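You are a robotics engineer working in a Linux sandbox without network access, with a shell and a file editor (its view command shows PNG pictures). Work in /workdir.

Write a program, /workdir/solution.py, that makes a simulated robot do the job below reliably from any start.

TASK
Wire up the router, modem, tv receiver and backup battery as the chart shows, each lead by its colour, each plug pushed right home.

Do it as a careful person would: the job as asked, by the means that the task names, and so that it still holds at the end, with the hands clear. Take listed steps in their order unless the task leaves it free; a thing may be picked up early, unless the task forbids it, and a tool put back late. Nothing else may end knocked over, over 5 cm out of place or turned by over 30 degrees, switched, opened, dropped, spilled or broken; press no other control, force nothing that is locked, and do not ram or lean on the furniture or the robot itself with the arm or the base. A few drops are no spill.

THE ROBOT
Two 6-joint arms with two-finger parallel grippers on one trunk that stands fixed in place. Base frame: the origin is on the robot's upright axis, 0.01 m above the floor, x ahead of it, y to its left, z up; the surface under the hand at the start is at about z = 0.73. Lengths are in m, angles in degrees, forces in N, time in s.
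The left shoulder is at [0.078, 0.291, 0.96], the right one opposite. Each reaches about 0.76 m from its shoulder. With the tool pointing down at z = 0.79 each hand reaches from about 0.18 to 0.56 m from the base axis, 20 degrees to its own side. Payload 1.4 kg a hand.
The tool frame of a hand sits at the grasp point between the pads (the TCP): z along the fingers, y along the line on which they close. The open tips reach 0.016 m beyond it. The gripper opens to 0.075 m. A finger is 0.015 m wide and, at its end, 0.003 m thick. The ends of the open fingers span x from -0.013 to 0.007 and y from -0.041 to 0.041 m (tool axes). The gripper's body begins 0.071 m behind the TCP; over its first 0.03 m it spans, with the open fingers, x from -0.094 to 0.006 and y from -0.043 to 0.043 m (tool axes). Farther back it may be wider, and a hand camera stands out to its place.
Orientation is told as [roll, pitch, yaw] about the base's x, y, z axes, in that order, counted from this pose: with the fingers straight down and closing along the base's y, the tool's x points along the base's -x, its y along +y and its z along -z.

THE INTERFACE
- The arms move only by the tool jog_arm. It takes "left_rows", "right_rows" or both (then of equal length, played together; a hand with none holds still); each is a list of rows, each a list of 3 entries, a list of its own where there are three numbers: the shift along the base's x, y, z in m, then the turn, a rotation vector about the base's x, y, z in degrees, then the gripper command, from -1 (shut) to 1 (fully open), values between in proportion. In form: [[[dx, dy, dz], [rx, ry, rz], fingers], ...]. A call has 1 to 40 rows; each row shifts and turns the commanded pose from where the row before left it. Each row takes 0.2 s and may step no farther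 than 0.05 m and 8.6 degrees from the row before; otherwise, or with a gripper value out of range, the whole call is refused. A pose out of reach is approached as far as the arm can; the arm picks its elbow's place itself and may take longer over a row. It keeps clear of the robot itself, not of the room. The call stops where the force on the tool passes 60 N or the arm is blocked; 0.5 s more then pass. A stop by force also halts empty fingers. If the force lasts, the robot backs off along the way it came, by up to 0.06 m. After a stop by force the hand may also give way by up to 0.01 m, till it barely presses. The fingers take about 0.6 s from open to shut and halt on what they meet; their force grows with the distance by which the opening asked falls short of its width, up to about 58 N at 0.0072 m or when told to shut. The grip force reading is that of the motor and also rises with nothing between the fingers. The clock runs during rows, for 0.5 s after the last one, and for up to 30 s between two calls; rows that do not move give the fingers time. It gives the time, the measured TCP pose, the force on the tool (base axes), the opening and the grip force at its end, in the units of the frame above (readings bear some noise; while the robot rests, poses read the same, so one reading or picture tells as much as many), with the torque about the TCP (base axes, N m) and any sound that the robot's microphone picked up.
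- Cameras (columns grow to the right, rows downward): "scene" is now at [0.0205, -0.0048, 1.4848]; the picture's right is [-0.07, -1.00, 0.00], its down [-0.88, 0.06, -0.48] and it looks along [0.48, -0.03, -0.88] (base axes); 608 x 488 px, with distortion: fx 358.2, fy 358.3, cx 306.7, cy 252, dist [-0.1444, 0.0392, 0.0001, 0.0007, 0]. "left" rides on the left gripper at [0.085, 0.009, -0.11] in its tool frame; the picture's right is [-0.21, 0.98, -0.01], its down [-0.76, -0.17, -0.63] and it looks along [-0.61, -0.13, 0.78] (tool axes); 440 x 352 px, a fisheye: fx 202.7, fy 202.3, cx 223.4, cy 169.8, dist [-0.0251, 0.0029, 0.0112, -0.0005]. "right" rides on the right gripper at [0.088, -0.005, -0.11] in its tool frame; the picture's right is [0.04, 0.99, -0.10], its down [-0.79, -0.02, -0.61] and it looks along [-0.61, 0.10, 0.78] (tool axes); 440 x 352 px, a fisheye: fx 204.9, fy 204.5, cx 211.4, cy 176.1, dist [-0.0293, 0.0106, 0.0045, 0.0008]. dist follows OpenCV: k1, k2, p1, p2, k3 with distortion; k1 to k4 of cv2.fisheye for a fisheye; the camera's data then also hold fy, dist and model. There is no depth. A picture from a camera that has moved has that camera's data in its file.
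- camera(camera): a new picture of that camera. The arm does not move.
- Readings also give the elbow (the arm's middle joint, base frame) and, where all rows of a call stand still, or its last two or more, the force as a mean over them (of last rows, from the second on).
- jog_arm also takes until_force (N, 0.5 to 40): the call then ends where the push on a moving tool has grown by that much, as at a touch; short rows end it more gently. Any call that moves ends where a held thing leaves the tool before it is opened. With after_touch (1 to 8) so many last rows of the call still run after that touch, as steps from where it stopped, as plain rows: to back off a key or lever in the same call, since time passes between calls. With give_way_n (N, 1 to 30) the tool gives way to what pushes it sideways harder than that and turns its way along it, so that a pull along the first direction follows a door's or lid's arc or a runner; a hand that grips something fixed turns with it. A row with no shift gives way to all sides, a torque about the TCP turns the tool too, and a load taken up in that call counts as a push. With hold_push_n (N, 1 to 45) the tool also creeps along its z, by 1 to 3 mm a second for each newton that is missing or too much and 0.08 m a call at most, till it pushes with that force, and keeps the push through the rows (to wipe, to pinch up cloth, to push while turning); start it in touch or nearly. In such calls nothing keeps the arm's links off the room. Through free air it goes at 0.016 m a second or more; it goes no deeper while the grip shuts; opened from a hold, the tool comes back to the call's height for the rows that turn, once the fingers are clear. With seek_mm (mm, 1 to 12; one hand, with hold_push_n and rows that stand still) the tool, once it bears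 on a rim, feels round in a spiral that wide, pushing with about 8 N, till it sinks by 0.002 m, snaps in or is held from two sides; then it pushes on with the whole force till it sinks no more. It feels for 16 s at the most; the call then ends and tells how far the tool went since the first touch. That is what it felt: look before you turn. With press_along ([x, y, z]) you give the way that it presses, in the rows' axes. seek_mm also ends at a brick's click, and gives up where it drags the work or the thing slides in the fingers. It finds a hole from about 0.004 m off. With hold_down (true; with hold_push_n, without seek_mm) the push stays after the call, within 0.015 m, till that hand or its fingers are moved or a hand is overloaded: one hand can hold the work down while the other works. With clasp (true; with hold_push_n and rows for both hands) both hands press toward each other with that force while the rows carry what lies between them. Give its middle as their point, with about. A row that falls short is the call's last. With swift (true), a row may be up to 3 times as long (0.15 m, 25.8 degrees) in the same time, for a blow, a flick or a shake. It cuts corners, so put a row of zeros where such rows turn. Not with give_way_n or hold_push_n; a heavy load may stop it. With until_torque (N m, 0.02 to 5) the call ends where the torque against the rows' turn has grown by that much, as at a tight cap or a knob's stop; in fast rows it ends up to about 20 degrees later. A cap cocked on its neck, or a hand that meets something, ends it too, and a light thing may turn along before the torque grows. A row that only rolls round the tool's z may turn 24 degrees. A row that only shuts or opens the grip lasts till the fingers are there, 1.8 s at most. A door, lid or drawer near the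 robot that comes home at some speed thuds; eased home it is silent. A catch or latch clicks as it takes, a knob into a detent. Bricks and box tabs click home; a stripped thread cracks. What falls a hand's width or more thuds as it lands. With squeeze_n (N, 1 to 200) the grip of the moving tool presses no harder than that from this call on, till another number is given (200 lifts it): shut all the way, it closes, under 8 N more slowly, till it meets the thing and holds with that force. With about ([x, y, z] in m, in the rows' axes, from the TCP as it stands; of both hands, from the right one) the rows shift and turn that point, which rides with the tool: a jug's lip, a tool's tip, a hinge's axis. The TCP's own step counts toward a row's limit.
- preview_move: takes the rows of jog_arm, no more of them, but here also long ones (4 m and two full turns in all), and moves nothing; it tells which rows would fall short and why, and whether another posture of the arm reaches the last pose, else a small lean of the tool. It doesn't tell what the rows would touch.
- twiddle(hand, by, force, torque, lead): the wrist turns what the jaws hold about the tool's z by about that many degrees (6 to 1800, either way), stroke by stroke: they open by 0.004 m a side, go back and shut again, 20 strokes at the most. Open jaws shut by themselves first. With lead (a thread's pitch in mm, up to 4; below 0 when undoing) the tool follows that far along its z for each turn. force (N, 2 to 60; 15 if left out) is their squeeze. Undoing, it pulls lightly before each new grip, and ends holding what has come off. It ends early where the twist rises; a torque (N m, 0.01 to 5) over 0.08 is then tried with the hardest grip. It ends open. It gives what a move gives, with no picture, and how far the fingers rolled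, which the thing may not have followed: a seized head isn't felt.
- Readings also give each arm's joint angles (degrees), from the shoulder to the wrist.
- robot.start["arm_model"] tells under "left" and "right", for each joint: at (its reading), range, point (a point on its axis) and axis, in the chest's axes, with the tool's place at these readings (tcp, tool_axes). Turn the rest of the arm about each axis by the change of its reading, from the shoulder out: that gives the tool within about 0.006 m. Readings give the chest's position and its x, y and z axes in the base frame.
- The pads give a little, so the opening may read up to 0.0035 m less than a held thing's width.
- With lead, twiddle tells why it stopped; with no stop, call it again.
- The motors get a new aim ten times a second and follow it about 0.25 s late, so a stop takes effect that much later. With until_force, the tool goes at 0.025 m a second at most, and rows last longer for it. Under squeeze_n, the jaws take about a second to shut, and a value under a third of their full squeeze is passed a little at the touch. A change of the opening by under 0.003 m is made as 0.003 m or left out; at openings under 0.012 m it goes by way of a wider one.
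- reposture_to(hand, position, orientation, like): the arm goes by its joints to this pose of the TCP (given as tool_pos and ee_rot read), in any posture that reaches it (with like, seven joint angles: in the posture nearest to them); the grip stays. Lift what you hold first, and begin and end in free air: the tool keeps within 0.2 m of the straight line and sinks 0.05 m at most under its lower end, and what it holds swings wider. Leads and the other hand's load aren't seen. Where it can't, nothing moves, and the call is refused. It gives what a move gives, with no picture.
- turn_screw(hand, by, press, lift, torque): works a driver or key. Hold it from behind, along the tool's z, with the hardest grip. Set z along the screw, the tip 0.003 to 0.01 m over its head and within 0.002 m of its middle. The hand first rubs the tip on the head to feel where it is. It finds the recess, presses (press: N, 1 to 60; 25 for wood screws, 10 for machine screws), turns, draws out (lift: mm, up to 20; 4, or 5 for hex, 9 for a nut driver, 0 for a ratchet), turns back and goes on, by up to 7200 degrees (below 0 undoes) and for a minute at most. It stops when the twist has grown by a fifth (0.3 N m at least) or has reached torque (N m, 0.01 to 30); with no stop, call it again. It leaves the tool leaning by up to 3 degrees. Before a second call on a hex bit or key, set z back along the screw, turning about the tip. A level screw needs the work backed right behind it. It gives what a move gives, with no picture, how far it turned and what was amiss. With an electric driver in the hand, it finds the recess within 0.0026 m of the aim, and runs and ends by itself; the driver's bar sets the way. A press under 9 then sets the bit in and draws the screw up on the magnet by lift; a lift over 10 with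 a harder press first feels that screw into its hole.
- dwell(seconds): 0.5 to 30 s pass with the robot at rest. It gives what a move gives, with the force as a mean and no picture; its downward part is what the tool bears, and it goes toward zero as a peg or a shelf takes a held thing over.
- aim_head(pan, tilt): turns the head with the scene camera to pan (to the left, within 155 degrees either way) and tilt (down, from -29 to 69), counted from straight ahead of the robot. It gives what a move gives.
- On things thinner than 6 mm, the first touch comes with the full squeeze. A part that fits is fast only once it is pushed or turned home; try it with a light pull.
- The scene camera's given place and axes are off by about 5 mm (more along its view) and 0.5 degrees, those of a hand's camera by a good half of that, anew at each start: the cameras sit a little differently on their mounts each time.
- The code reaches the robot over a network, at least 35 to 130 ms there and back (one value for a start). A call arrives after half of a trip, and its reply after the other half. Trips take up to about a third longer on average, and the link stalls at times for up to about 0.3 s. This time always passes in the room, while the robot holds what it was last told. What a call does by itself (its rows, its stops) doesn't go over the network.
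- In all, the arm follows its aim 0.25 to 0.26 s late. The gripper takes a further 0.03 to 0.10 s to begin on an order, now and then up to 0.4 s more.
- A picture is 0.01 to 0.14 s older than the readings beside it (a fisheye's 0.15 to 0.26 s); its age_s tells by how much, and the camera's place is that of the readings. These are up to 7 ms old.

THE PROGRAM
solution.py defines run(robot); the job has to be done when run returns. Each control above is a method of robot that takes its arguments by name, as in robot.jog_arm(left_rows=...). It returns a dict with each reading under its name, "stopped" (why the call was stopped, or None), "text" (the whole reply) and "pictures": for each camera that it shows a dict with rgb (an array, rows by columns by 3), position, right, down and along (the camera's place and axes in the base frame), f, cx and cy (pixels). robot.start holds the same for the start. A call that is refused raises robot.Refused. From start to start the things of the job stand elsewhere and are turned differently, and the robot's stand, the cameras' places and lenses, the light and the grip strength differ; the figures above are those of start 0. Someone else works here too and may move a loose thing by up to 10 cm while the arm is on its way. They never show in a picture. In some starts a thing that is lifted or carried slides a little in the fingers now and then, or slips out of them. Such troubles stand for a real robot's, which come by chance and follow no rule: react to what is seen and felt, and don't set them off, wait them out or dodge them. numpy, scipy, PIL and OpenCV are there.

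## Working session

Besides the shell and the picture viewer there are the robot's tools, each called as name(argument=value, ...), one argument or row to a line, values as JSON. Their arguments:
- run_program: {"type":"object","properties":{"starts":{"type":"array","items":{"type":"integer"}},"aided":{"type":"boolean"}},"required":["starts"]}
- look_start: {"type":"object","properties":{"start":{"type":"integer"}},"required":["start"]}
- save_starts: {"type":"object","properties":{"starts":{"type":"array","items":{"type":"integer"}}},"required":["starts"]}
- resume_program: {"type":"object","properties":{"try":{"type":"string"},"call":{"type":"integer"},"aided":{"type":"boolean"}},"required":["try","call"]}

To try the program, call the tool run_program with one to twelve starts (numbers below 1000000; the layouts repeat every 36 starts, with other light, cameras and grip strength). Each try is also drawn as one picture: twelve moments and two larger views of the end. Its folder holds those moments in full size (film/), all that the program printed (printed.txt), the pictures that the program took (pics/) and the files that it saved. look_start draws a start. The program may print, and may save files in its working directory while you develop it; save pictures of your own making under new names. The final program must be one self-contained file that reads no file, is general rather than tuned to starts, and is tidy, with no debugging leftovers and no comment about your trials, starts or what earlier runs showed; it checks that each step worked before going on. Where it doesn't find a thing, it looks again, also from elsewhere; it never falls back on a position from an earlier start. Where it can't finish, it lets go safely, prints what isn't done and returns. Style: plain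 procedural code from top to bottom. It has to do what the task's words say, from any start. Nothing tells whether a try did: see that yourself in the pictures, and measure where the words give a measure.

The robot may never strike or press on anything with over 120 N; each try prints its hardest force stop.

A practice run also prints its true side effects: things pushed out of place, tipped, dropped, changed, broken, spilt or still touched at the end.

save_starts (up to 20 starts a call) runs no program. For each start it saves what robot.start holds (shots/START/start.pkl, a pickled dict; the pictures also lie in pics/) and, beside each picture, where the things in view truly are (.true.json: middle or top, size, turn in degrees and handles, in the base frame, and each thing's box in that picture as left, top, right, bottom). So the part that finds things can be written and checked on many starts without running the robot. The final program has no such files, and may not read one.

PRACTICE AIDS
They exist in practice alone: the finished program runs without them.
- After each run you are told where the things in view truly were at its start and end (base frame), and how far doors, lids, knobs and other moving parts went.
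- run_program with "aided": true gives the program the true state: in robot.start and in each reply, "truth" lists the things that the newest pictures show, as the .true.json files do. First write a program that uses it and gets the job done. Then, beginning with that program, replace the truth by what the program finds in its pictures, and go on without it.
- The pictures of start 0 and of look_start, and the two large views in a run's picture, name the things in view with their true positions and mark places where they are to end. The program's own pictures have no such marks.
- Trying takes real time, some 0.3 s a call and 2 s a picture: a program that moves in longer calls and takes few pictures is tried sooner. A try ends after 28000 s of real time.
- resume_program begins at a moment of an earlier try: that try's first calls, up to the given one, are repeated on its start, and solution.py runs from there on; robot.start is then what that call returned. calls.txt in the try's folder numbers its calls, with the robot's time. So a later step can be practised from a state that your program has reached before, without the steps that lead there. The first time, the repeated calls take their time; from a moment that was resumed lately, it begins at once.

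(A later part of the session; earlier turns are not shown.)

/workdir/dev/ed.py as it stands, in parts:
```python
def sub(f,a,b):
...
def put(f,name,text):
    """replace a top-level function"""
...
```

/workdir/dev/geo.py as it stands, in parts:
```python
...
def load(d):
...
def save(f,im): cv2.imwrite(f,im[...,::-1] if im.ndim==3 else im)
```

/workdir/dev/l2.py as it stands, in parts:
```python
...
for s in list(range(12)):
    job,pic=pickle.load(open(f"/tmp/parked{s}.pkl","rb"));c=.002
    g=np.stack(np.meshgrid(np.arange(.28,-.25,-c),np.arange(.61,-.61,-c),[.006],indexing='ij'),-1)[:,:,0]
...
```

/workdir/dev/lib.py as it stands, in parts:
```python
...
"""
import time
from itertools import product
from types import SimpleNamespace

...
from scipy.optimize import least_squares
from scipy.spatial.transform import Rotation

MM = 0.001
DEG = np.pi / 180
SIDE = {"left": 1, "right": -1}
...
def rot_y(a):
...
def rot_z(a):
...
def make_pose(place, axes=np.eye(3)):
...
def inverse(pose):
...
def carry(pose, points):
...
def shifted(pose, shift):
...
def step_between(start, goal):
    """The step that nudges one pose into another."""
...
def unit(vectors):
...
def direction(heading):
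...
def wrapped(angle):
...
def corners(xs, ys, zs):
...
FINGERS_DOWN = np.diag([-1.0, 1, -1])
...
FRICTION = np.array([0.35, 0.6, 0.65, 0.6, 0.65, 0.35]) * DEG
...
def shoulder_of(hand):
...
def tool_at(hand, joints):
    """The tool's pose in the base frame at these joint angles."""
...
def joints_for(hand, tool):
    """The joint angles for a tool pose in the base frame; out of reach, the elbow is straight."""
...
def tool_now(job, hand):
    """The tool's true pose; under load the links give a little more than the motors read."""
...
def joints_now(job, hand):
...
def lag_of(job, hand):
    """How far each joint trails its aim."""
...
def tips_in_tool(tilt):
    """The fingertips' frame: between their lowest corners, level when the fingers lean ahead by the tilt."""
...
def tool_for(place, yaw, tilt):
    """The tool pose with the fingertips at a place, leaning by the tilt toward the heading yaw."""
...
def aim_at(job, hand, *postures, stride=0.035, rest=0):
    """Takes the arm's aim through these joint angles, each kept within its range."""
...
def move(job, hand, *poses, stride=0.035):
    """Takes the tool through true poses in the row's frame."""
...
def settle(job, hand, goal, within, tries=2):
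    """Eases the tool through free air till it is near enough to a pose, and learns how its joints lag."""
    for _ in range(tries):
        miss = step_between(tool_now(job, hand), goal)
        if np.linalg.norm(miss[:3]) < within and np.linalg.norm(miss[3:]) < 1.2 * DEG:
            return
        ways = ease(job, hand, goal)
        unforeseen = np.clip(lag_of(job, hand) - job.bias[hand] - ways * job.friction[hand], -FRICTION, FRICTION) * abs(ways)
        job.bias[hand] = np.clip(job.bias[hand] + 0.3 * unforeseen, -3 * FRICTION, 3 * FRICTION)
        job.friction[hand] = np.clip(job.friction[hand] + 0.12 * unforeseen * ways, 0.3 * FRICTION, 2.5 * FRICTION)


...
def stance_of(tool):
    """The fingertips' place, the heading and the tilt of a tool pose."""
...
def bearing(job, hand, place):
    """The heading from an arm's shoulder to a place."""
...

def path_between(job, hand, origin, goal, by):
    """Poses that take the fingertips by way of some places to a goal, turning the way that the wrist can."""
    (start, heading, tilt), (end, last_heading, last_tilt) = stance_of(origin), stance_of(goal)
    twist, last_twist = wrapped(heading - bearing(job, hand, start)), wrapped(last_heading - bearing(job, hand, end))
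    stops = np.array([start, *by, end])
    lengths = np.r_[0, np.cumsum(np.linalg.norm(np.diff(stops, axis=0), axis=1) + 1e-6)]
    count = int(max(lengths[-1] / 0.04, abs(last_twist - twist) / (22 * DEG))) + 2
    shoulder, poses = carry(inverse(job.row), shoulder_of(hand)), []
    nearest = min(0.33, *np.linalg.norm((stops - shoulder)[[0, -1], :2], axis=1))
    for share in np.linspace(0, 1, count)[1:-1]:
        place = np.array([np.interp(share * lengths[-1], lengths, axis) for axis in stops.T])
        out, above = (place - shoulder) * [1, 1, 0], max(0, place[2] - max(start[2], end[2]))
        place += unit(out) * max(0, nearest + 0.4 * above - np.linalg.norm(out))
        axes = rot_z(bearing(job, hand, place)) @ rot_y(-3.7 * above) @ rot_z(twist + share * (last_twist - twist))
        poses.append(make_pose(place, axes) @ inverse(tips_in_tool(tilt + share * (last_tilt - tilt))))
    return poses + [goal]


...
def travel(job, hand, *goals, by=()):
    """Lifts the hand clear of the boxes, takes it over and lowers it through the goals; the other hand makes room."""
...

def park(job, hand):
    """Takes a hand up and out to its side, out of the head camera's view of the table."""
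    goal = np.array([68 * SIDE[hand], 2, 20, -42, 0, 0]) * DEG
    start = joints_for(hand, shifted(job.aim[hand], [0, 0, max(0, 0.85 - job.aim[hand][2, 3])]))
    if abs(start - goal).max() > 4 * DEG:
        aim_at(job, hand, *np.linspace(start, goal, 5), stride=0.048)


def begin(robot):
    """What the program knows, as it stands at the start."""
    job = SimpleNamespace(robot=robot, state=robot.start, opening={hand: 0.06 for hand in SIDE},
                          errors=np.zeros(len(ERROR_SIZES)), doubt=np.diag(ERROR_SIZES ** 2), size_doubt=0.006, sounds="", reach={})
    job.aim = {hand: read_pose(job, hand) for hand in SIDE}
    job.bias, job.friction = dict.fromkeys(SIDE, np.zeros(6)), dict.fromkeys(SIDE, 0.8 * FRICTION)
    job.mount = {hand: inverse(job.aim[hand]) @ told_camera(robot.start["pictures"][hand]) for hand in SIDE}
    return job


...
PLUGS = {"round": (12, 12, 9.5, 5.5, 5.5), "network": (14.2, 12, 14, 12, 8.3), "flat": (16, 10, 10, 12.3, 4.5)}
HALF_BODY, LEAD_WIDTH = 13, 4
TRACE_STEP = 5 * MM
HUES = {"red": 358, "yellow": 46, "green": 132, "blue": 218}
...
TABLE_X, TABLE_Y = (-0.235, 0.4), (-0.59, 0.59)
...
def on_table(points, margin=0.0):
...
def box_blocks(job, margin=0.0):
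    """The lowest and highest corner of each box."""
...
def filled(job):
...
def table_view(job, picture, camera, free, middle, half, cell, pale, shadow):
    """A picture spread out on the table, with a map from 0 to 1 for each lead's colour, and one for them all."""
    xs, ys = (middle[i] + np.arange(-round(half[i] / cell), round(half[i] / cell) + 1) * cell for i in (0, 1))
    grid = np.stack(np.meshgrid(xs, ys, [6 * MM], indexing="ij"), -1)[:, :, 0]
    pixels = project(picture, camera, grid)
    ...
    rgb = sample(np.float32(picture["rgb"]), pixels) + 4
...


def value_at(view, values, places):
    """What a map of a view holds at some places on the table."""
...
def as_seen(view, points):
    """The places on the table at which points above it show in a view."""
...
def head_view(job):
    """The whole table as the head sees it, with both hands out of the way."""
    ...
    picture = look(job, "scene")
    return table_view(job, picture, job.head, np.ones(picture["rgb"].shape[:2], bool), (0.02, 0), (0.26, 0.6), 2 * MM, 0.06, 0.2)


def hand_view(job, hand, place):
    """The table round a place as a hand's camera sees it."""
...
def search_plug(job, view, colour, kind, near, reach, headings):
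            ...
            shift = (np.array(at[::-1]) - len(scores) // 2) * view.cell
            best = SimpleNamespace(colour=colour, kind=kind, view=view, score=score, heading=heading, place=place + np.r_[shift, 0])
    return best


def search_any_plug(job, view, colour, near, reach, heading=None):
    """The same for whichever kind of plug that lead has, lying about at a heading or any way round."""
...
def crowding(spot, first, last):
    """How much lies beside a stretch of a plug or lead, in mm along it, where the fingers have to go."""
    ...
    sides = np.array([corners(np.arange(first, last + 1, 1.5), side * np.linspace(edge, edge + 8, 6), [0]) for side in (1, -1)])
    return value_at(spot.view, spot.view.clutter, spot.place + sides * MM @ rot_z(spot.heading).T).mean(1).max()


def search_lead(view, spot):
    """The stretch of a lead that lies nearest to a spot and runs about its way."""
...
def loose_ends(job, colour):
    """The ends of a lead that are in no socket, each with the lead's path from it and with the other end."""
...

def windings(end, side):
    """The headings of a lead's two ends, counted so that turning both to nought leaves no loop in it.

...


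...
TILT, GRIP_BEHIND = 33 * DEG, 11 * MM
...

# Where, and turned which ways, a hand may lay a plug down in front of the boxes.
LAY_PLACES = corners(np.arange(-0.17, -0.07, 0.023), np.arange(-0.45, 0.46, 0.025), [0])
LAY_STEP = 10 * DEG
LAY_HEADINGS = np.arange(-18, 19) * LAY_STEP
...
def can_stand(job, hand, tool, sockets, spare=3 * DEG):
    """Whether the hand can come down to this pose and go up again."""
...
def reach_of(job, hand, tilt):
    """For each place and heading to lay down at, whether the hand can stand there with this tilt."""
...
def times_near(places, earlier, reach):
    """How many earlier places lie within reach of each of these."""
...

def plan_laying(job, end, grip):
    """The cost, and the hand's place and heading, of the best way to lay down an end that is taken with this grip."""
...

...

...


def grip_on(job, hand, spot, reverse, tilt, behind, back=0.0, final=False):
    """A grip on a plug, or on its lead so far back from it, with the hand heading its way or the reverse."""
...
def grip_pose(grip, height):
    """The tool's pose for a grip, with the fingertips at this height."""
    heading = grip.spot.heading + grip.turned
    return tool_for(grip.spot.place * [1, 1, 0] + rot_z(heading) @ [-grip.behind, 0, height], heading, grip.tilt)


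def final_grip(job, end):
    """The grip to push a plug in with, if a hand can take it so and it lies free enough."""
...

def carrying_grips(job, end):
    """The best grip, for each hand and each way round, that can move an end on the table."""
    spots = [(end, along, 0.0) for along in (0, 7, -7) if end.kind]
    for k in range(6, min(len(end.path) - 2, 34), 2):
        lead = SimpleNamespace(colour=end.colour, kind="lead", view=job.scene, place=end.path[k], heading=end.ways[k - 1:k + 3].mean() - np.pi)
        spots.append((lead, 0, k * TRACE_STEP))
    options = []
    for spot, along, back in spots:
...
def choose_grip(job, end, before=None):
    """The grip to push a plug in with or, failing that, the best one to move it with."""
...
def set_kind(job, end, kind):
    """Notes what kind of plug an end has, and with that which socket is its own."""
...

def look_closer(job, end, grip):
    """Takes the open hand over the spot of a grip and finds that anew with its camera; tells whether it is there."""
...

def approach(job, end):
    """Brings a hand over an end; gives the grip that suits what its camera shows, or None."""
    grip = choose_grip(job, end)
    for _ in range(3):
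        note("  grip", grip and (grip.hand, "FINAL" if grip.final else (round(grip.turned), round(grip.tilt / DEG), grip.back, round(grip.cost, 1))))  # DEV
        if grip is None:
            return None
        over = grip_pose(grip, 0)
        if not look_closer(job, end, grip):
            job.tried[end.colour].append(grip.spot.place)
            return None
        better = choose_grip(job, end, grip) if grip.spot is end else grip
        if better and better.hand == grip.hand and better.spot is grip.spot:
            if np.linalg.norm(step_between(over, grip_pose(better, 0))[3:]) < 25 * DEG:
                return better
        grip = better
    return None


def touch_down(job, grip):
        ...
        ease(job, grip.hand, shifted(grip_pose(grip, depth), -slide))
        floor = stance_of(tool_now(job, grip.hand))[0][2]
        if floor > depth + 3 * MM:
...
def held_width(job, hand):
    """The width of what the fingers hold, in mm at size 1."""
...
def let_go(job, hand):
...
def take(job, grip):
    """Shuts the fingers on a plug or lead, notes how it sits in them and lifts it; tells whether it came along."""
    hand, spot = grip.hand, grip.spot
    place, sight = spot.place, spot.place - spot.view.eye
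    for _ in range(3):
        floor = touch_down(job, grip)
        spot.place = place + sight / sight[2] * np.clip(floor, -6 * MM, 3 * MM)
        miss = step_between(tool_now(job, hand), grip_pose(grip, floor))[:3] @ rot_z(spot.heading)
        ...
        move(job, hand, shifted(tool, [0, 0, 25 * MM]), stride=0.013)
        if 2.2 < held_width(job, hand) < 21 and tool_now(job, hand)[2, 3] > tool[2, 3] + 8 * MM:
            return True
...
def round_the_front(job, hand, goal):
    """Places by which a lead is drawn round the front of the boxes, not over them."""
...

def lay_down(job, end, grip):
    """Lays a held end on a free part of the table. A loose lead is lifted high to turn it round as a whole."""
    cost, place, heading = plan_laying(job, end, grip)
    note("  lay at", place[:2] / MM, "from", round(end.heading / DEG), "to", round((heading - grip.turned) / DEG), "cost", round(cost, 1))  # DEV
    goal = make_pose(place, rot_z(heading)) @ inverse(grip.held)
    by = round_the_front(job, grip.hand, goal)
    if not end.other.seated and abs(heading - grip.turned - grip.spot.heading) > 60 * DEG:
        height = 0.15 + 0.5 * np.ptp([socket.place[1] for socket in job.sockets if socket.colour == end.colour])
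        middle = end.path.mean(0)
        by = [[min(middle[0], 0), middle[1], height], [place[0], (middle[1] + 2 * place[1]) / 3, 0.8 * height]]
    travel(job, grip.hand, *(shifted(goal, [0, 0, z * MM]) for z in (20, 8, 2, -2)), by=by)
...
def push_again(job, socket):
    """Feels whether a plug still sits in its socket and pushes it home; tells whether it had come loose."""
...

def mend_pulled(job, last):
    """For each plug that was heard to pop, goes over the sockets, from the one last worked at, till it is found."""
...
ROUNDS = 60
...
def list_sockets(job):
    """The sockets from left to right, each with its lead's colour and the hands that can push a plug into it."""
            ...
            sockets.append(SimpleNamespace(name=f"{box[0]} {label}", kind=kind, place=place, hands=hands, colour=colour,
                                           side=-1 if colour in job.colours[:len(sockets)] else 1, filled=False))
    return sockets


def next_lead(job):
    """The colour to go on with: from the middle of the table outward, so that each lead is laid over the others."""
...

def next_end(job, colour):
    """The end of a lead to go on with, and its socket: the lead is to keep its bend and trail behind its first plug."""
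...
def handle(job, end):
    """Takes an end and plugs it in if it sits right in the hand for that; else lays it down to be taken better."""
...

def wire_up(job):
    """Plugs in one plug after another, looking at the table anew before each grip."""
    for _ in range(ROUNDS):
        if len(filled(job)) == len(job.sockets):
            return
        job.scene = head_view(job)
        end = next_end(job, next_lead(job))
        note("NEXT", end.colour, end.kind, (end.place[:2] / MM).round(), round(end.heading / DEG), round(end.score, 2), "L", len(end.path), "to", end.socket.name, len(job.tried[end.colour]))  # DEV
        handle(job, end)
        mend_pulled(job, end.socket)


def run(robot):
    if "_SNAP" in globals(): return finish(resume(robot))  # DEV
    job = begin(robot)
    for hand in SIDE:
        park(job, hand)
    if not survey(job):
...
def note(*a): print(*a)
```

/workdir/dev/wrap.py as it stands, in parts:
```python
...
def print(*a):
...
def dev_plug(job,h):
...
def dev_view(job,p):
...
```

View /tmp/m.png

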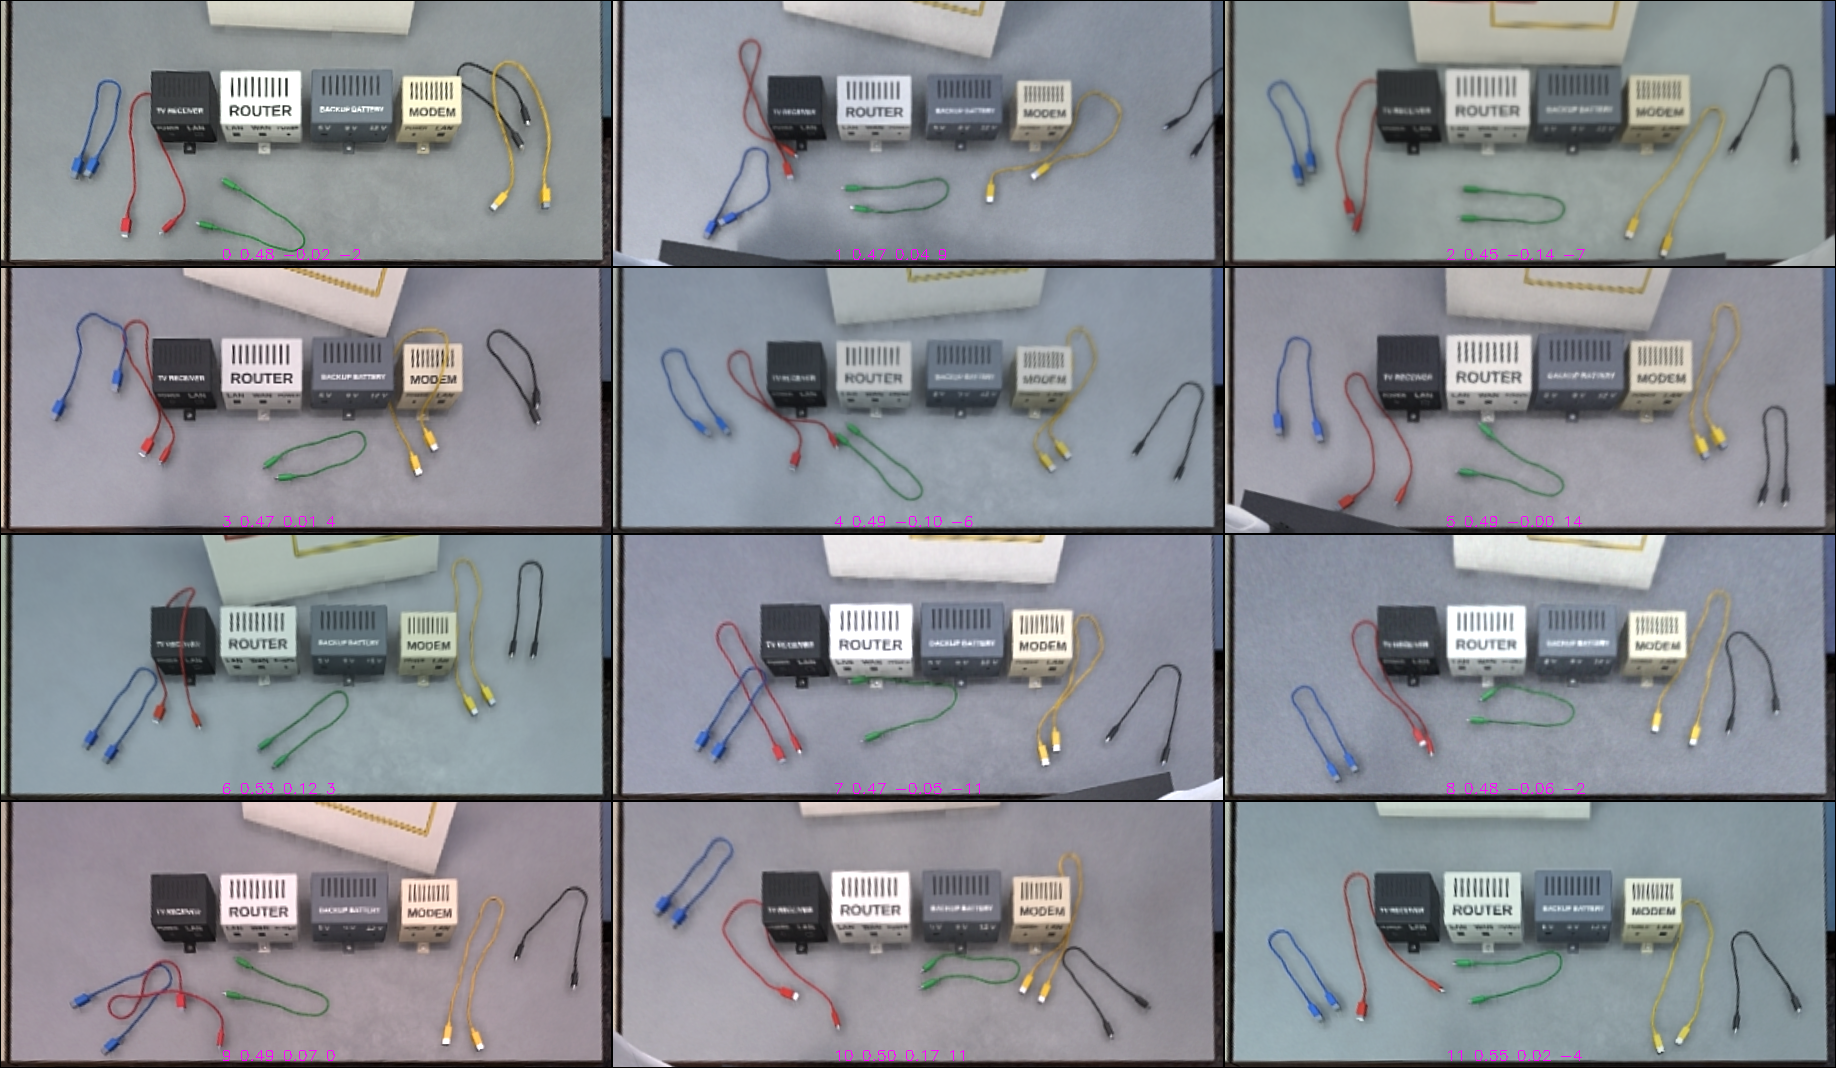

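```bash
cd /workdir/dev; export OMP_NUM_THREADS=1; cp -r src src018; cat > e1.py <<'EOF'
from ed import *
put('30_arm.py','path_between','''
def stance_from(job, hand, tool):
    """A tool pose as five numbers: the fingertips' place, the heading counted from their bearing, and the tilt."""
    place, heading, tilt = stance_of(tool)
    return np.r_[place, wrapped(heading - bearing(job, hand, place)), tilt]


def poses_through(job, hand, stances):
    """Poses from the first stance through the others, wide round the shoulder. High up, the hand leans outward."""
    shoulder, stances, poses = carry(inverse(job.row), shoulder_of(hand)), np.array(stances), []
    nearest = min(0.33, *np.linalg.norm((stances[:, :3] - shoulder)[:, :2], axis=1))
    for start, end in zip(stances, stances[1:]):
        count = int(max(np.linalg.norm((end - start)[:3]) / 0.04, abs(end - start)[3] / (22 * DEG))) + 2
        for *place, twist, tilt in np.linspace(start, end, count)[1:]:
            out = (place - shoulder) * [1, 1, 0]
            place = place + unit(out) * max(0, nearest - np.linalg.norm(out))
            axes = rot_z(bearing(job, hand, place)) @ rot_y(min(0, 3 * (0.2 - place[2]))) @ rot_z(twist)
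            poses.append(make_pose(place, axes) @ inverse(tips_in_tool(tilt)))
    return poses


def path_between(job, hand, origin, goal, by):
    """Poses that take the fingertips by way of some places to a goal, turning the way that the wrist can."""
    start, end = stance_from(job, hand, origin), stance_from(job, hand, goal)
    stops = np.array([start[:3], *by, end[:3]])
    lengths = np.r_[0, np.cumsum(np.linalg.norm(np.diff(stops, axis=0), axis=1) + 1e-6)]
    return poses_through(job, hand, np.c_[stops, start[3:] + np.outer(lengths / lengths[-1], (end - start)[3:])])[:-1] + [goal]
''')
put('30_arm.py','park','''
def park(job, hand):
    """Takes a hand up and out to its side, out of the head camera's view, and sets its aim anew there."""
    goal = np.array([68 * SIDE[hand], 2, 20, -42, 0, 0]) * DEG
    if abs(joints_now(job, hand) - goal).max() < 4 * DEG:
        return
    for stride in (0.048, 0.03, 0.02):
        start = joints_for(hand, shifted(job.aim[hand], [0, 0, max(0, 0.85 - job.aim[hand][2, 3])]))
        if aim_at(job, hand, *np.linspace(start, goal, 7), stride=stride):
            break
    aim = tool_at(hand, goal)
    angles = Rotation.from_matrix(aim[:3, :3] @ FINGERS_DOWN).as_euler("xyz", degrees=True)
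    with suppress(job.robot.Refused):
        job.state = job.robot.reposture_to(hand=hand, position=aim[:3, 3].tolist(), orientation=angles.tolist(),
                                           like=job.state[hand + "_joint angles"])
        job.aim[hand] = aim
''')
sub('10_head.py','import time\n','import time\nfrom contextlib import suppress\n')
sub('30_arm.py','''        unforeseen = np.clip(lag_of(job, hand) - job.bias[hand] - ways * job.friction[hand], -FRICTION, FRICTION) * abs(ways)
''','''        if (abs(lag_of(job, hand)) > 3 * DEG).any():
            return
        unforeseen = np.clip(lag_of(job, hand) - job.bias[hand] - ways * job.friction[hand], -FRICTION, FRICTION) * abs(ways)
''')
# views at any height
sub('40_plugs.py','np.meshgrid(xs, ys, [6 * MM], indexing="ij")','np.meshgrid(xs, ys, [middle[2]], indexing="ij")')
sub('40_plugs.py','(0.02, 0), (0.26, 0.6)','(0.02, 0, VIEW_HEIGHT), (0.26, 0.6)')
sub('40_plugs.py','TRACE_STEP = 5 * MM','TRACE_STEP, VIEW_HEIGHT = 5 * MM, 6 * MM')
put('40_plugs.py','windings','''
def onto_lids(job, places):
    """Places of the head's view; those that show on a box's lid are moved up there."""
    eye, places = job.scene.eye, np.array(places)
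    for low, high in box_blocks(job):
        above = eye + (places - eye) * (high[2] + VIEW_HEIGHT - eye[2]) / (places - eye)[:, 2:]
        inside = ((above > low + 3 * MM) & (above < high - 3 * MM))[:, :2].all(1)
        places[inside] = above[inside]
    return places


def hairpin_of(job, ends):
    """A loose lead keeps the shape of a hairpin. Gives its bend, the place between its plugs, its heading and length."""
    def span(path):
        return np.min([np.linalg.norm(path - end.place, axis=-1) for end in ends], axis=0)

    strands = [onto_lids(job, end.path[:span(end.path).argmax() + 1]) for end in ends]
    bend, mouth = max((strand[-1] for strand in strands), key=span), (ends[0].place + ends[1].place) / 2
    x, y, _ = mouth - bend
    return SimpleNamespace(colour=ends[0].colour, ends=ends, strands=strands, bend=bend, mouth=mouth, heading=np.arctan2(y, x),
                           length=max(np.hypot(x, y), 0.85 * TRACE_STEP * max(map(len, strands))))
''')
s=open('src/50_handling.py').read()
sub('50_handling.py','corners(np.arange(-0.17, -0.07, 0.023), np.arange(-0.45, 0.46, 0.025), [0])','corners(np.arange(-0.216, -0.07, 0.023), np.arange(-0.525, 0.53, 0.025), [0])')
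sub('50_handling.py','a hand may lay a plug down','a hand may lay something down')
put('50_handling.py','plan_laying','''
def free_room(job, colour, paths):
    """A map of how far it is to the next thing on the table, but for these stretches of a lead."""
    scene = job.scene
    near = np.zeros(scene.bare.shape, np.uint8)
    cv2.polylines(near, [np.int32((path - scene.grid[0, 0])[:, 1::-1] / scene.cell) for path in paths], False, 1, round(0.044 / scene.cell))
    own = cv2.dilate(np.uint8(scene.maps[colour] > 0.25), np.ones((5, 5))) & near
    return cv2.distanceTransform(((scene.clutter < 0.3) | own) & scene.bare, cv2.DIST_L2, 3) * scene.cell


def ready_for(job, socket, places, headings):
    """Whether plugs that lay at these places and headings could be taken up for a socket."""
    ready = np.any([reach_of(job, hand, TILT) for hand in socket.hands], axis=0)
    away, nearest = cKDTree(LAY_PLACES).query(places)
    return ready[nearest, np.int32(np.round((wrapped(headings) - LAY_HEADINGS[0]) / LAY_STEP))] & (away < 0.03)


def cheapest(job, grip, cost):
    """The cost, place and heading of the cheapest of the ways of laying down that the hand can reach."""
    cost = cost + 50 * ~reach_of(job, grip.hand, grip.tilt)
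    i, j = np.unravel_index(cost.argmin(), cost.shape)
    return cost[i, j], LAY_PLACES[i], LAY_HEADINGS[j]


def plan_laying(job, end, grip):
    """The best way to lay down an end that is taken with this grip: free, within reach, and with little strain on its lead."""
    socket, headings = end.socket, LAY_HEADINGS - grip.turned
    plugs = LAY_PLACES[:, None] + direction(headings) * grip.back
    free = free_room(job, end.colour, [end.path[:30]])
    room = np.min([value_at(job.scene, free, plugs + direction(headings) * along) for along in (-0.025, 0, 0.02)], axis=0)
    cost = 6 * np.clip(1 - room / 0.04, 0, 1) ** 2 + 2 * np.linalg.norm(plugs - socket.place, axis=-1) + 8 * abs(plugs[..., 0] + 0.11)
    cost += 1.5 * times_near(plugs, [end.place] + job.tried[end.colour], 0.03) + 20 * np.maximum(-0.17 - plugs[..., 0], 0)

    root = end.path[:round((grip.back + 0.13) / TRACE_STEP)][-1]
    drawn = plugs - root
    bend = np.arctan2(drawn[..., 1], drawn[..., 0]) - headings
    cost += 0.8 * abs(bend) + 0.2 * abs(headings) + 5 * abs(np.linalg.norm(drawn, axis=-1) - np.linalg.norm(end.place - root))
    for share, stray in product((0.1, 0.35, 0.6), (-15 * DEG, 15 * DEG)):
        cost += 0.7 * ~ready_for(job, socket, plugs, headings + share * bend + stray)

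    apart = plugs - end.other.place
    cost += 25 * np.clip(0.06 - socket.side * apart @ direction(end.other.heading + np.pi / 2), 0, 0.12)
    cost += 60 * np.maximum(np.linalg.norm(apart, axis=-1) - max(np.linalg.norm(end.place - end.other.place), socket.span + 0.13), 0)
    return cheapest(job, grip, cost)
''')
sub('10_head.py','from scipy.spatial.transform','from scipy.spatial import cKDTree\nfrom scipy.spatial.transform')
sub('50_handling.py','grip.spot.place * [1, 1, 0] + rot_z(heading) @ [-grip.behind, 0, height]','grip.spot.place + rot_z(heading) @ [-grip.behind, 0, height - VIEW_HEIGHT]')
sub('50_handling.py','with the fingertips at this height."""\n    heading','with the fingertips so high over what its spot lies on."""\n    heading')
sub('50_handling.py','place, sight = spot.place, spot.place - spot.view.eye','place, sight = spot.place, spot.place - spot.view.eye')
sub('50_handling.py','place + sight / sight[2] * np.clip','place + sight * [1, 1, 0] / sight[2] * np.clip')
sub('50_handling.py','floor = stance_of(tool_now(job, grip.hand))[0][2]','floor = stance_of(tool_now(job, grip.hand))[0][2] + VIEW_HEIGHT - grip.spot.place[2]')
sub('50_handling.py','if 2.2 < held_width(job, hand) < 21','if 1.3 < held_width(job, hand) < 21')
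put('50_handling.py','look_closer','''
def look_closer(job, grip):
    """Takes the open hand over the spot of a grip and finds that anew with its camera; tells whether it is there."""
    spot = grip.spot
    job.opening[grip.hand] = (PLUGS.get(spot.kind, [7])[0] + 11) * MM
    travel(job, grip.hand, grip_pose(grip, 28 * MM))
    view = hand_view(job, grip.hand, spot.place)
    seen = search_any_plug(job, view, spot.colour, spot.place, 14 * MM, spot.heading) if spot.kind in PLUGS else search_lead(view, spot)
    dev_view(job, seen)  # DEV
    if seen.score < 0.42:
        return False
    spot.view, spot.place, spot.heading = view, seen.place, seen.heading
    if spot.kind in PLUGS:
        set_kind(job, spot, seen.kind)
    return True
''')
put('50_handling.py','approach','''
def approach(job, end):
    """Brings a hand over an end; gives the grip that suits what its camera shows, or None."""
    grip = choose_grip(job, end)
    for again in (False, True, True):
        note("  grip", grip and (grip.hand, "FINAL" if grip.final else (round(grip.turned), round(grip.tilt / DEG), grip.back, round(grip.cost, 1))))  # DEV
        if grip is None:
            return None
        over = grip_pose(grip, 0)
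        if not look_closer(job, grip):
            job.tried[end.colour].append(grip.spot.place)
            return None
        better = choose_grip(job, end, grip) if grip.spot is end and (grip.final or not again) else grip
        if better and better.hand == grip.hand and better.spot is grip.spot:
            if np.linalg.norm(step_between(over, grip_pose(better, 0))[3:]) < 25 * DEG:
                return better
        grip = better
    return None
''')
sub('50_handling.py','''    for k in range(6, min(len(end.path) - 2, 34), 2):
        lead = SimpleNamespace(colour=end.colour, kind="lead", view=job.scene, place=end.path[k], heading=end.ways[k - 1:k + 3].mean() - np.pi)
        spots.append((lead, 0, k * TRACE_STEP))
''','''    spots += [(spot, 0, spot.back) for spot in spots_along(job, end, end.path[:34])]
''')
sub('50_handling.py','def carrying_grips(','''def spots_along(job, end, places):
    """Spots on a lead at places along the path from its end, headed toward that end."""
    return [SimpleNamespace(colour=end.colour, kind="lead", view=job.scene, place=places[k], back=k * TRACE_STEP,
                            heading=end.ways[k - 1:k + 3].mean() - np.pi) for k in range(6, len(places) - 2, 2)]


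def carrying_grips(''')
put('50_handling.py','lay_down','''
def lay_down(job, end, grip):
    """Lays a held end on a free part of the table."""
    cost, place, heading = plan_laying(job, end, grip)
    note("  lay at", place[:2] / MM, "from", round(end.heading / DEG), "to", round((heading - grip.turned) / DEG), "cost", round(cost, 1))  # DEV
    goal = make_pose(place, rot_z(heading)) @ inverse(grip.held)
    travel(job, grip.hand, *(shifted(goal, [0, 0, z * MM]) for z in (20, 8, 2, -2)), by=round_the_front(job, grip.hand, goal))
    note("    laid", dev_plug(job, grip.hand))  # DEV
    let_go(job, grip.hand)
''')
open('src/55_turning.py','w').write('''# ---------------------------------------------------------------- turning a whole lead round

def plan_turning(job, pin, grip):
    """The best way to lay out a lead that hangs from this grip: its plugs free, near their sockets and headed that way."""
    spot, sockets = grip.spot, [socket for socket in job.sockets if socket.colour == pin.colour]
    headings = wrapped(pin.heading + LAY_HEADINGS - spot.heading - grip.turned)
    ahead, left = direction(headings), direction(headings + np.pi / 2)
    along, across, _ = (pin.bend - spot.place) @ rot_z(pin.heading)
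    bends = LAY_PLACES[:, None] + along * ahead + across * left
    mouths = bends + pin.length * ahead

    free = free_room(job, pin.colour, [end.path for end in pin.ends])
    cost = 1.2 * abs(headings) + 15 * abs(mouths[..., 0] + 0.095) + 40 * np.maximum(TABLE_X[0] - bends[..., 0], 0)
    for x, y in product((-0.03, 0, 0.025), (-0.022, 0.022)):
        cost += 2.5 * np.clip(1 - value_at(job.scene, free, mouths + x * ahead + y * left) / 0.04, 0, 1) ** 2
    cost += 8 * np.min([abs(socket.place[1] - socket.side * 0.09 - mouths[..., 1]) for socket in sockets], axis=0)
    cost += 3 * abs(np.mean([socket.place[1] for socket in sockets]) - mouths[..., 1])
    for socket, stray in product(sockets, (-30, -15, 0, 15, 30)):
        cost += 0.5 * ~ready_for(job, socket, mouths, headings + stray * DEG)
    return cheapest(job, grip, cost)


def turning_grip(job, pin):
    """The best grip to hang a lead from: as near to its bend as a hand can get."""
    options = []
    for end, strand in zip(pin.ends, pin.strands):
        for spot in spots_along(job, end, strand):
            sight = as_seen(job.scene, spot.place) + direction(spot.heading) * np.array([[-0.01], [0], [0.01]])
            cost = 25 * max(np.linalg.norm(spot.place - pin.bend), 0.03) + 1.5 * times_near(spot.place, job.tried[pin.colour], 15 * MM)
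            cost += 10 * crowding(spot, -12, 12) + 4 * (value_at(job.scene, job.scene.maps[pin.colour], sight).mean() < 0.2)
            options += [(cost + tilt / 50, spot, tilt) for tilt in (15, 33, 42) if on_table(spot.place, 8 * MM)]
    grips = []
    for hand, reverse in product(SIDE, (False, True)):
        found = ((cost, grip_on(job, hand, spot, reverse, tilt * DEG, 4 * MM)) for cost, spot, tilt in sorted(options, key=itemgetter(0)))
        found = ((cost, grip) for cost, grip in found if can_stand(job, hand, grip_pose(grip, 6 * MM), filled(job)))
        grips += [(cost + plan_turning(job, pin, grip)[0], grip) for cost, grip in islice(found, 4)]
    return min(grips, key=itemgetter(0), default=(0, None))[1]


def turn_lead(job, pin):
    """Hangs a lead up by its bend, turns it round in the air and lays it out in front of its sockets."""
    grip = turning_grip(job, pin)
    job.tried[pin.colour].append(grip.spot.place if grip else pin.bend)
    note("TURN", pin.colour, (pin.mouth[:2] / MM).round(), round(pin.heading / DEG), "L", round(pin.length / MM), grip and (grip.hand, round(grip.turned), round(grip.tilt / DEG), round(np.linalg.norm(grip.spot.place - pin.bend) / MM)))  # DEV
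    if not (grip and look_closer(job, grip) and take(job, grip)):
        return
    hand, spot = grip.hand, grip.spot
    cost, place, heading = plan_turning(job, pin, grip)
    turn = rot_z(heading - spot.heading - grip.turned)
    landing = place + turn @ (pin.bend - spot.place + direction(pin.heading) * (pin.length - 0.02)) * [1, 1, 0]
    note("  out at", landing[:2] / MM, round(wrapped(pin.heading + heading - spot.heading - grip.turned) / DEG), "cost", round(cost, 1))  # DEV
    height = min(pin.length + 0.7 * np.linalg.norm(spot.place - pin.bend) + 0.07, 0.4)

    def arc(low, high, heading):
        """Stances from a place on the table up to over another, as a lead is peeled off the table."""
        angles = np.linspace(0, np.pi / 2, 7)
        places = low + (high - low) * np.c_[1 - np.cos(angles), 1 - np.cos(angles), np.sin(angles) ** 1.3]
        limits, tilts = np.linspace(135, 105, 7) * DEG, np.linspace(grip.tilt, 12 * DEG, 7)
        return np.c_[places, np.clip([heading - bearing(job, hand, place) for place in places], -limits, limits), tilts]

    up = arc(stance_of(tool_now(job, hand))[0], [-0.09, np.clip(pin.mouth[1], -0.45, 0.45), height], spot.heading + grip.turned)
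    down = arc(place, landing + [0, 0, height], heading)[::-1]
    if move(job, hand, *poses_through(job, hand, [*up, down[0]]), stride=0.03):
        move(job, hand, *poses_through(job, hand, down), stride=0.022)
    let_go(job, hand)


''')
sub('10_head.py','from itertools import product\n','from itertools import islice, product\nfrom operator import itemgetter\n')
sub('40_plugs.py','spot.place + sides * MM','as_seen(spot.view, spot.place) + sides * MM')
sub('70_main.py','''                                           side=-1 if colour in job.colours[:len(sockets)] else 1, filled=False))
''','''                                           filled=False))
    for socket, other in permutations(sockets, 2):
        if socket.colour == other.colour:
            socket.side, socket.span = np.sign(socket.place[1] - other.place[1]), abs(socket.place[1] - other.place[1])
''')
sub('70_main.py','colour=colour,\n                                           filled=False','colour=colour, filled=False')
sub('10_head.py','islice, product','islice, permutations, product')
put('70_main.py','next_end','''
def next_end(job, ends):
    """The end of a lead to go on with, and its socket: the strands are to part, not to cross."""
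    options = []
    for end, socket in product(ends, job.sockets):
        if socket.colour == end.colour and not socket.filled:
            end.socket = socket
            cost = 0 if final_grip(job, end) else 2 + 0.4 * min((grip.cost for grip in carrying_grips(job, end)), default=20)
            if not end.other.seated:
                left = (end.path[:12].mean(0) - end.other.path[:12].mean(0)) @ direction(hairpin_of(job, ends).heading + np.pi / 2)
                parting = (socket.place - end.other.place)[1] * socket.side
                cost += 3 * (left * socket.side < 0) + 8 * abs(parting - 0.13) + (end.kind != socket.kind)
            options.append((cost, end, socket))
    _, end, socket = min(options, key=itemgetter(0))
    whole_turns = 2 * np.pi * round((socket.side * 45 * DEG - end.heading) / (2 * np.pi))
    end.socket, end.heading, end.ways = socket, end.heading + whole_turns, end.ways + whole_turns
    return end


def needs_turning(job, pin):
    """Whether a loose lead points away from the boxes, has a plug out of reach, or has given trouble as it lies."""
    tries = len(job.tried[pin.colour]) % 5
    hands = {hand for socket in job.sockets if socket.colour == pin.colour for hand in socket.hands}
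    within_reach = [any(can_stand(job, hand, tool_for(end.place, end.heading, TILT), filled(job)) for hand in hands) and bool(end.kind)
                    for end in pin.ends]
    return abs(pin.heading) > 110 * DEG or sum(within_reach) < 2 - (tries > 0) or tries == 4
''')
put('70_main.py','wire_up','''
def wire_up(job):
    """Plugs in one plug after another, looking at the table anew before each grip."""
    for _ in range(ROUNDS):
        if len(filled(job)) == len(job.sockets):
            return
        job.scene = head_view(job)
        colour = next_lead(job)
        ends = loose_ends(job, colour)
        if len(ends) == 2 and needs_turning(job, hairpin_of(job, ends)):
            turn_lead(job, hairpin_of(job, ends))
        else:
            end = next_end(job, ends)
            note("NEXT", end.colour, end.kind, (end.place[:2] / MM).round(), round(end.heading / DEG), round(end.score, 2), "L", len(end.path), "to", end.socket.name, len(job.tried[end.colour]))  # DEV
            handle(job, end)
        mend_pulled(job, colour, ends[0].place)
''')
put('60_insert.py','mend_pulled','''
def mend_pulled(job, colour, place):
    """For each plug that was heard to pop, goes over the sockets, from the lead and place last worked at, till it is found."""
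    for socket in sorted(filled(job), key=lambda socket: (socket.colour != colour, abs(socket.place[1] - place[1]))):
        if "pop" in job.sounds and push_again(job, socket):
            job.sounds = job.sounds.replace("pop", "", 1)
    job.sounds = ""
''')
EOF
python3 e1.py; python3 build.py; cat > d9.py <<'EOF'
from lib import *
from geo import *
import time,sys
ims=[]
for s in map(int,sys.argv[1:]):
    job,pic=pickle.load(open(f"/tmp/parked{s}.pkl","rb"));job.reach={};job.sockets=list_sockets(job);job.tried={c:[] for c in job.colours}
    v=job.scene=table_view(job,pic,job.head,np.ones(pic['rgb'].shape[:2],bool),[0.02,0,.006],[.26,.6],.002,.06,.2)
    im=np.ascontiguousarray(np.uint8(np.clip(v.rgb*150,0,255))[::-1,::-1]);px=lambda p:np.int32(np.round((v.grid[-1,-1]-p)[...,1::-1]/v.cell)).tolist()
    t=time.time();txt=''
    for c in ('green','red','yellow','blue','black'):
        pin=hairpin_of(job,loose_ends(job,c))
        if not needs_turning(job,pin): v.clutter=v.clutter*(cv2.dilate(v.maps[c],np.ones((7,7)))<.2);continue
        g=turning_grip(job,pin)
        if g is None: txt+=f' |{c} NONE';continue
        cost,pl,hd=plan_turning(job,pin,g);T=rot_z(hd-g.spot.heading-g.turned);m=pl+T@(pin.bend-g.spot.place+direction(pin.heading)*pin.length)
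        txt+=f" |{c[:3]} L{pin.length/MM:.0f} {g.hand[0]}{g.tilt/DEG:.0f} o{np.linalg.norm(g.spot.place-pin.bend)/MM:.0f} c{cost:.1f} H{wrapped(pin.heading+hd-g.spot.heading-g.turned)/DEG:.0f}"
        col={'green':(0,255,0),'red':(255,0,0),'yellow':(255,255,0),'blue':(0,0,255),'black':(0,0,0)}[c]
        cv2.circle(im,px(as_seen(v,g.spot.place)),5,(255,0,255),1);cv2.circle(im,px(as_seen(v,pin.bend)),2,(0,255,255),-1);cv2.arrowedLine(im,px(pl),px(m),col,1,cv2.LINE_AA,0,.1)
        v.clutter=v.clutter*(cv2.dilate(v.maps[c],np.ones((7,7)))<.2)
    print(s,txt,round(time.time()-t));cv2.putText(im,str(s),(280,14),0,.5,(255,0,255));ims.append(im)
ims+=[ims[0]*0]*(-len(ims)%3);save('/tmp/m.png',np.vstack([np.hstack(ims[i:i+3]) for i in range(0,len(ims),3)]))
EOF
python3 d9.py 0 1 2 3 4 5 6 7 8 9 10 11
```

```text
0  |red L265 l15 o33 c1.7 H-65 |yel L273 r33 o24 c1.8 H65 |blu L178 l15 o35 c1.2 H44 |bla L172 r15 o32 c1.1 H-38 13
1  |red L251 l42 o42 c1.6 H-57 |yel L314 r15 o33 c1.8 H72 |blu L174 l15 o28 c1.1 H31 |bla L51 r33 o15 c0.3 H2 14
2  |red L274 l15 o50 c1.9 H-72 |yel L289 r15 o31 c1.7 H64 |blu L179 l15 o31 c1.2 H40 |bla L169 r33 o15 c1.2 H-43 13
3  |gre L186 l15 o32 c1.1 H45 |red L272 l33 o19 c1.8 H-71 |yel L268 r33 o100 c1.8 H70 |blu L179 l33 o34 c1.2 H36 |bla L171 r33 o32 c1.1 H-41 16
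4  |red L268 l33 o29 c1.7 H-66 |yel L285 r33 o27 c1.8 H66 |blu L176 l33 o32 c1.1 H43 |bla L170 r15 o32 c1.1 H-41 11
5  |red L268 l15 o27 c1.8 H-74 |yel L276 r42 o62 c1.7 H65 |blu L176 l15 o27 c1.2 H27 |bla L178 r33 o27 c1.2 H-43 15
6  |gre L188 l15 o24 c1.4 H44 |red L257 l33 o101 c1.4 H-56 |yel L280 r42 o78 c2.2 H-56 |blu L181 l15 o24 c1.1 H38 |bla L174 r42 o67 c1.3 H-42 12
7  |gre L185 r15 o28 c1.1 H-47 |red L280 l33 o26 c1.7 H-62 |yel L272 r15 o19 c2.0 H77 |blu L175 l15 o24 c1.1 H32 |bla L170 r15 o30 c1.3 H-38 13
8  |gre L185 r15 o23 c1.1 H-40 |red L272 l15 o25 c1.6 H-67 |yel L287 r33 o29 c1.7 H-61 |blu L180 l15 o35 c1.1 H42 |bla L168 r15 o28 c1.1 H-37 14
9  |red L348 l15 o32 c1.7 H-67 |yel L282 r15 o30 c2.6 H-53 |blu L179 l15 o29 c1.2 H36 |bla L166 r15 o38 c1.0 H-27 15
10  |gre L183 l15 o30 c1.2 H45 |red L289 l15 o15 c1.6 H-63 |yel L272 r42 o40 c3.7 H74 |blu L180 l42 o31 c1.3 H45 |bla L176 r15 o27 c1.2 H-32 15
11  |gre L187 r15 o29 c1.3 H-34 |red L263 l33 o46 c1.7 H54 |yel L277 r15 o29 c2.5 H-57 |blu L176 l33 o28 c1.2 H45 |bla L169 r15 o17 c1.0 H-32 13
```

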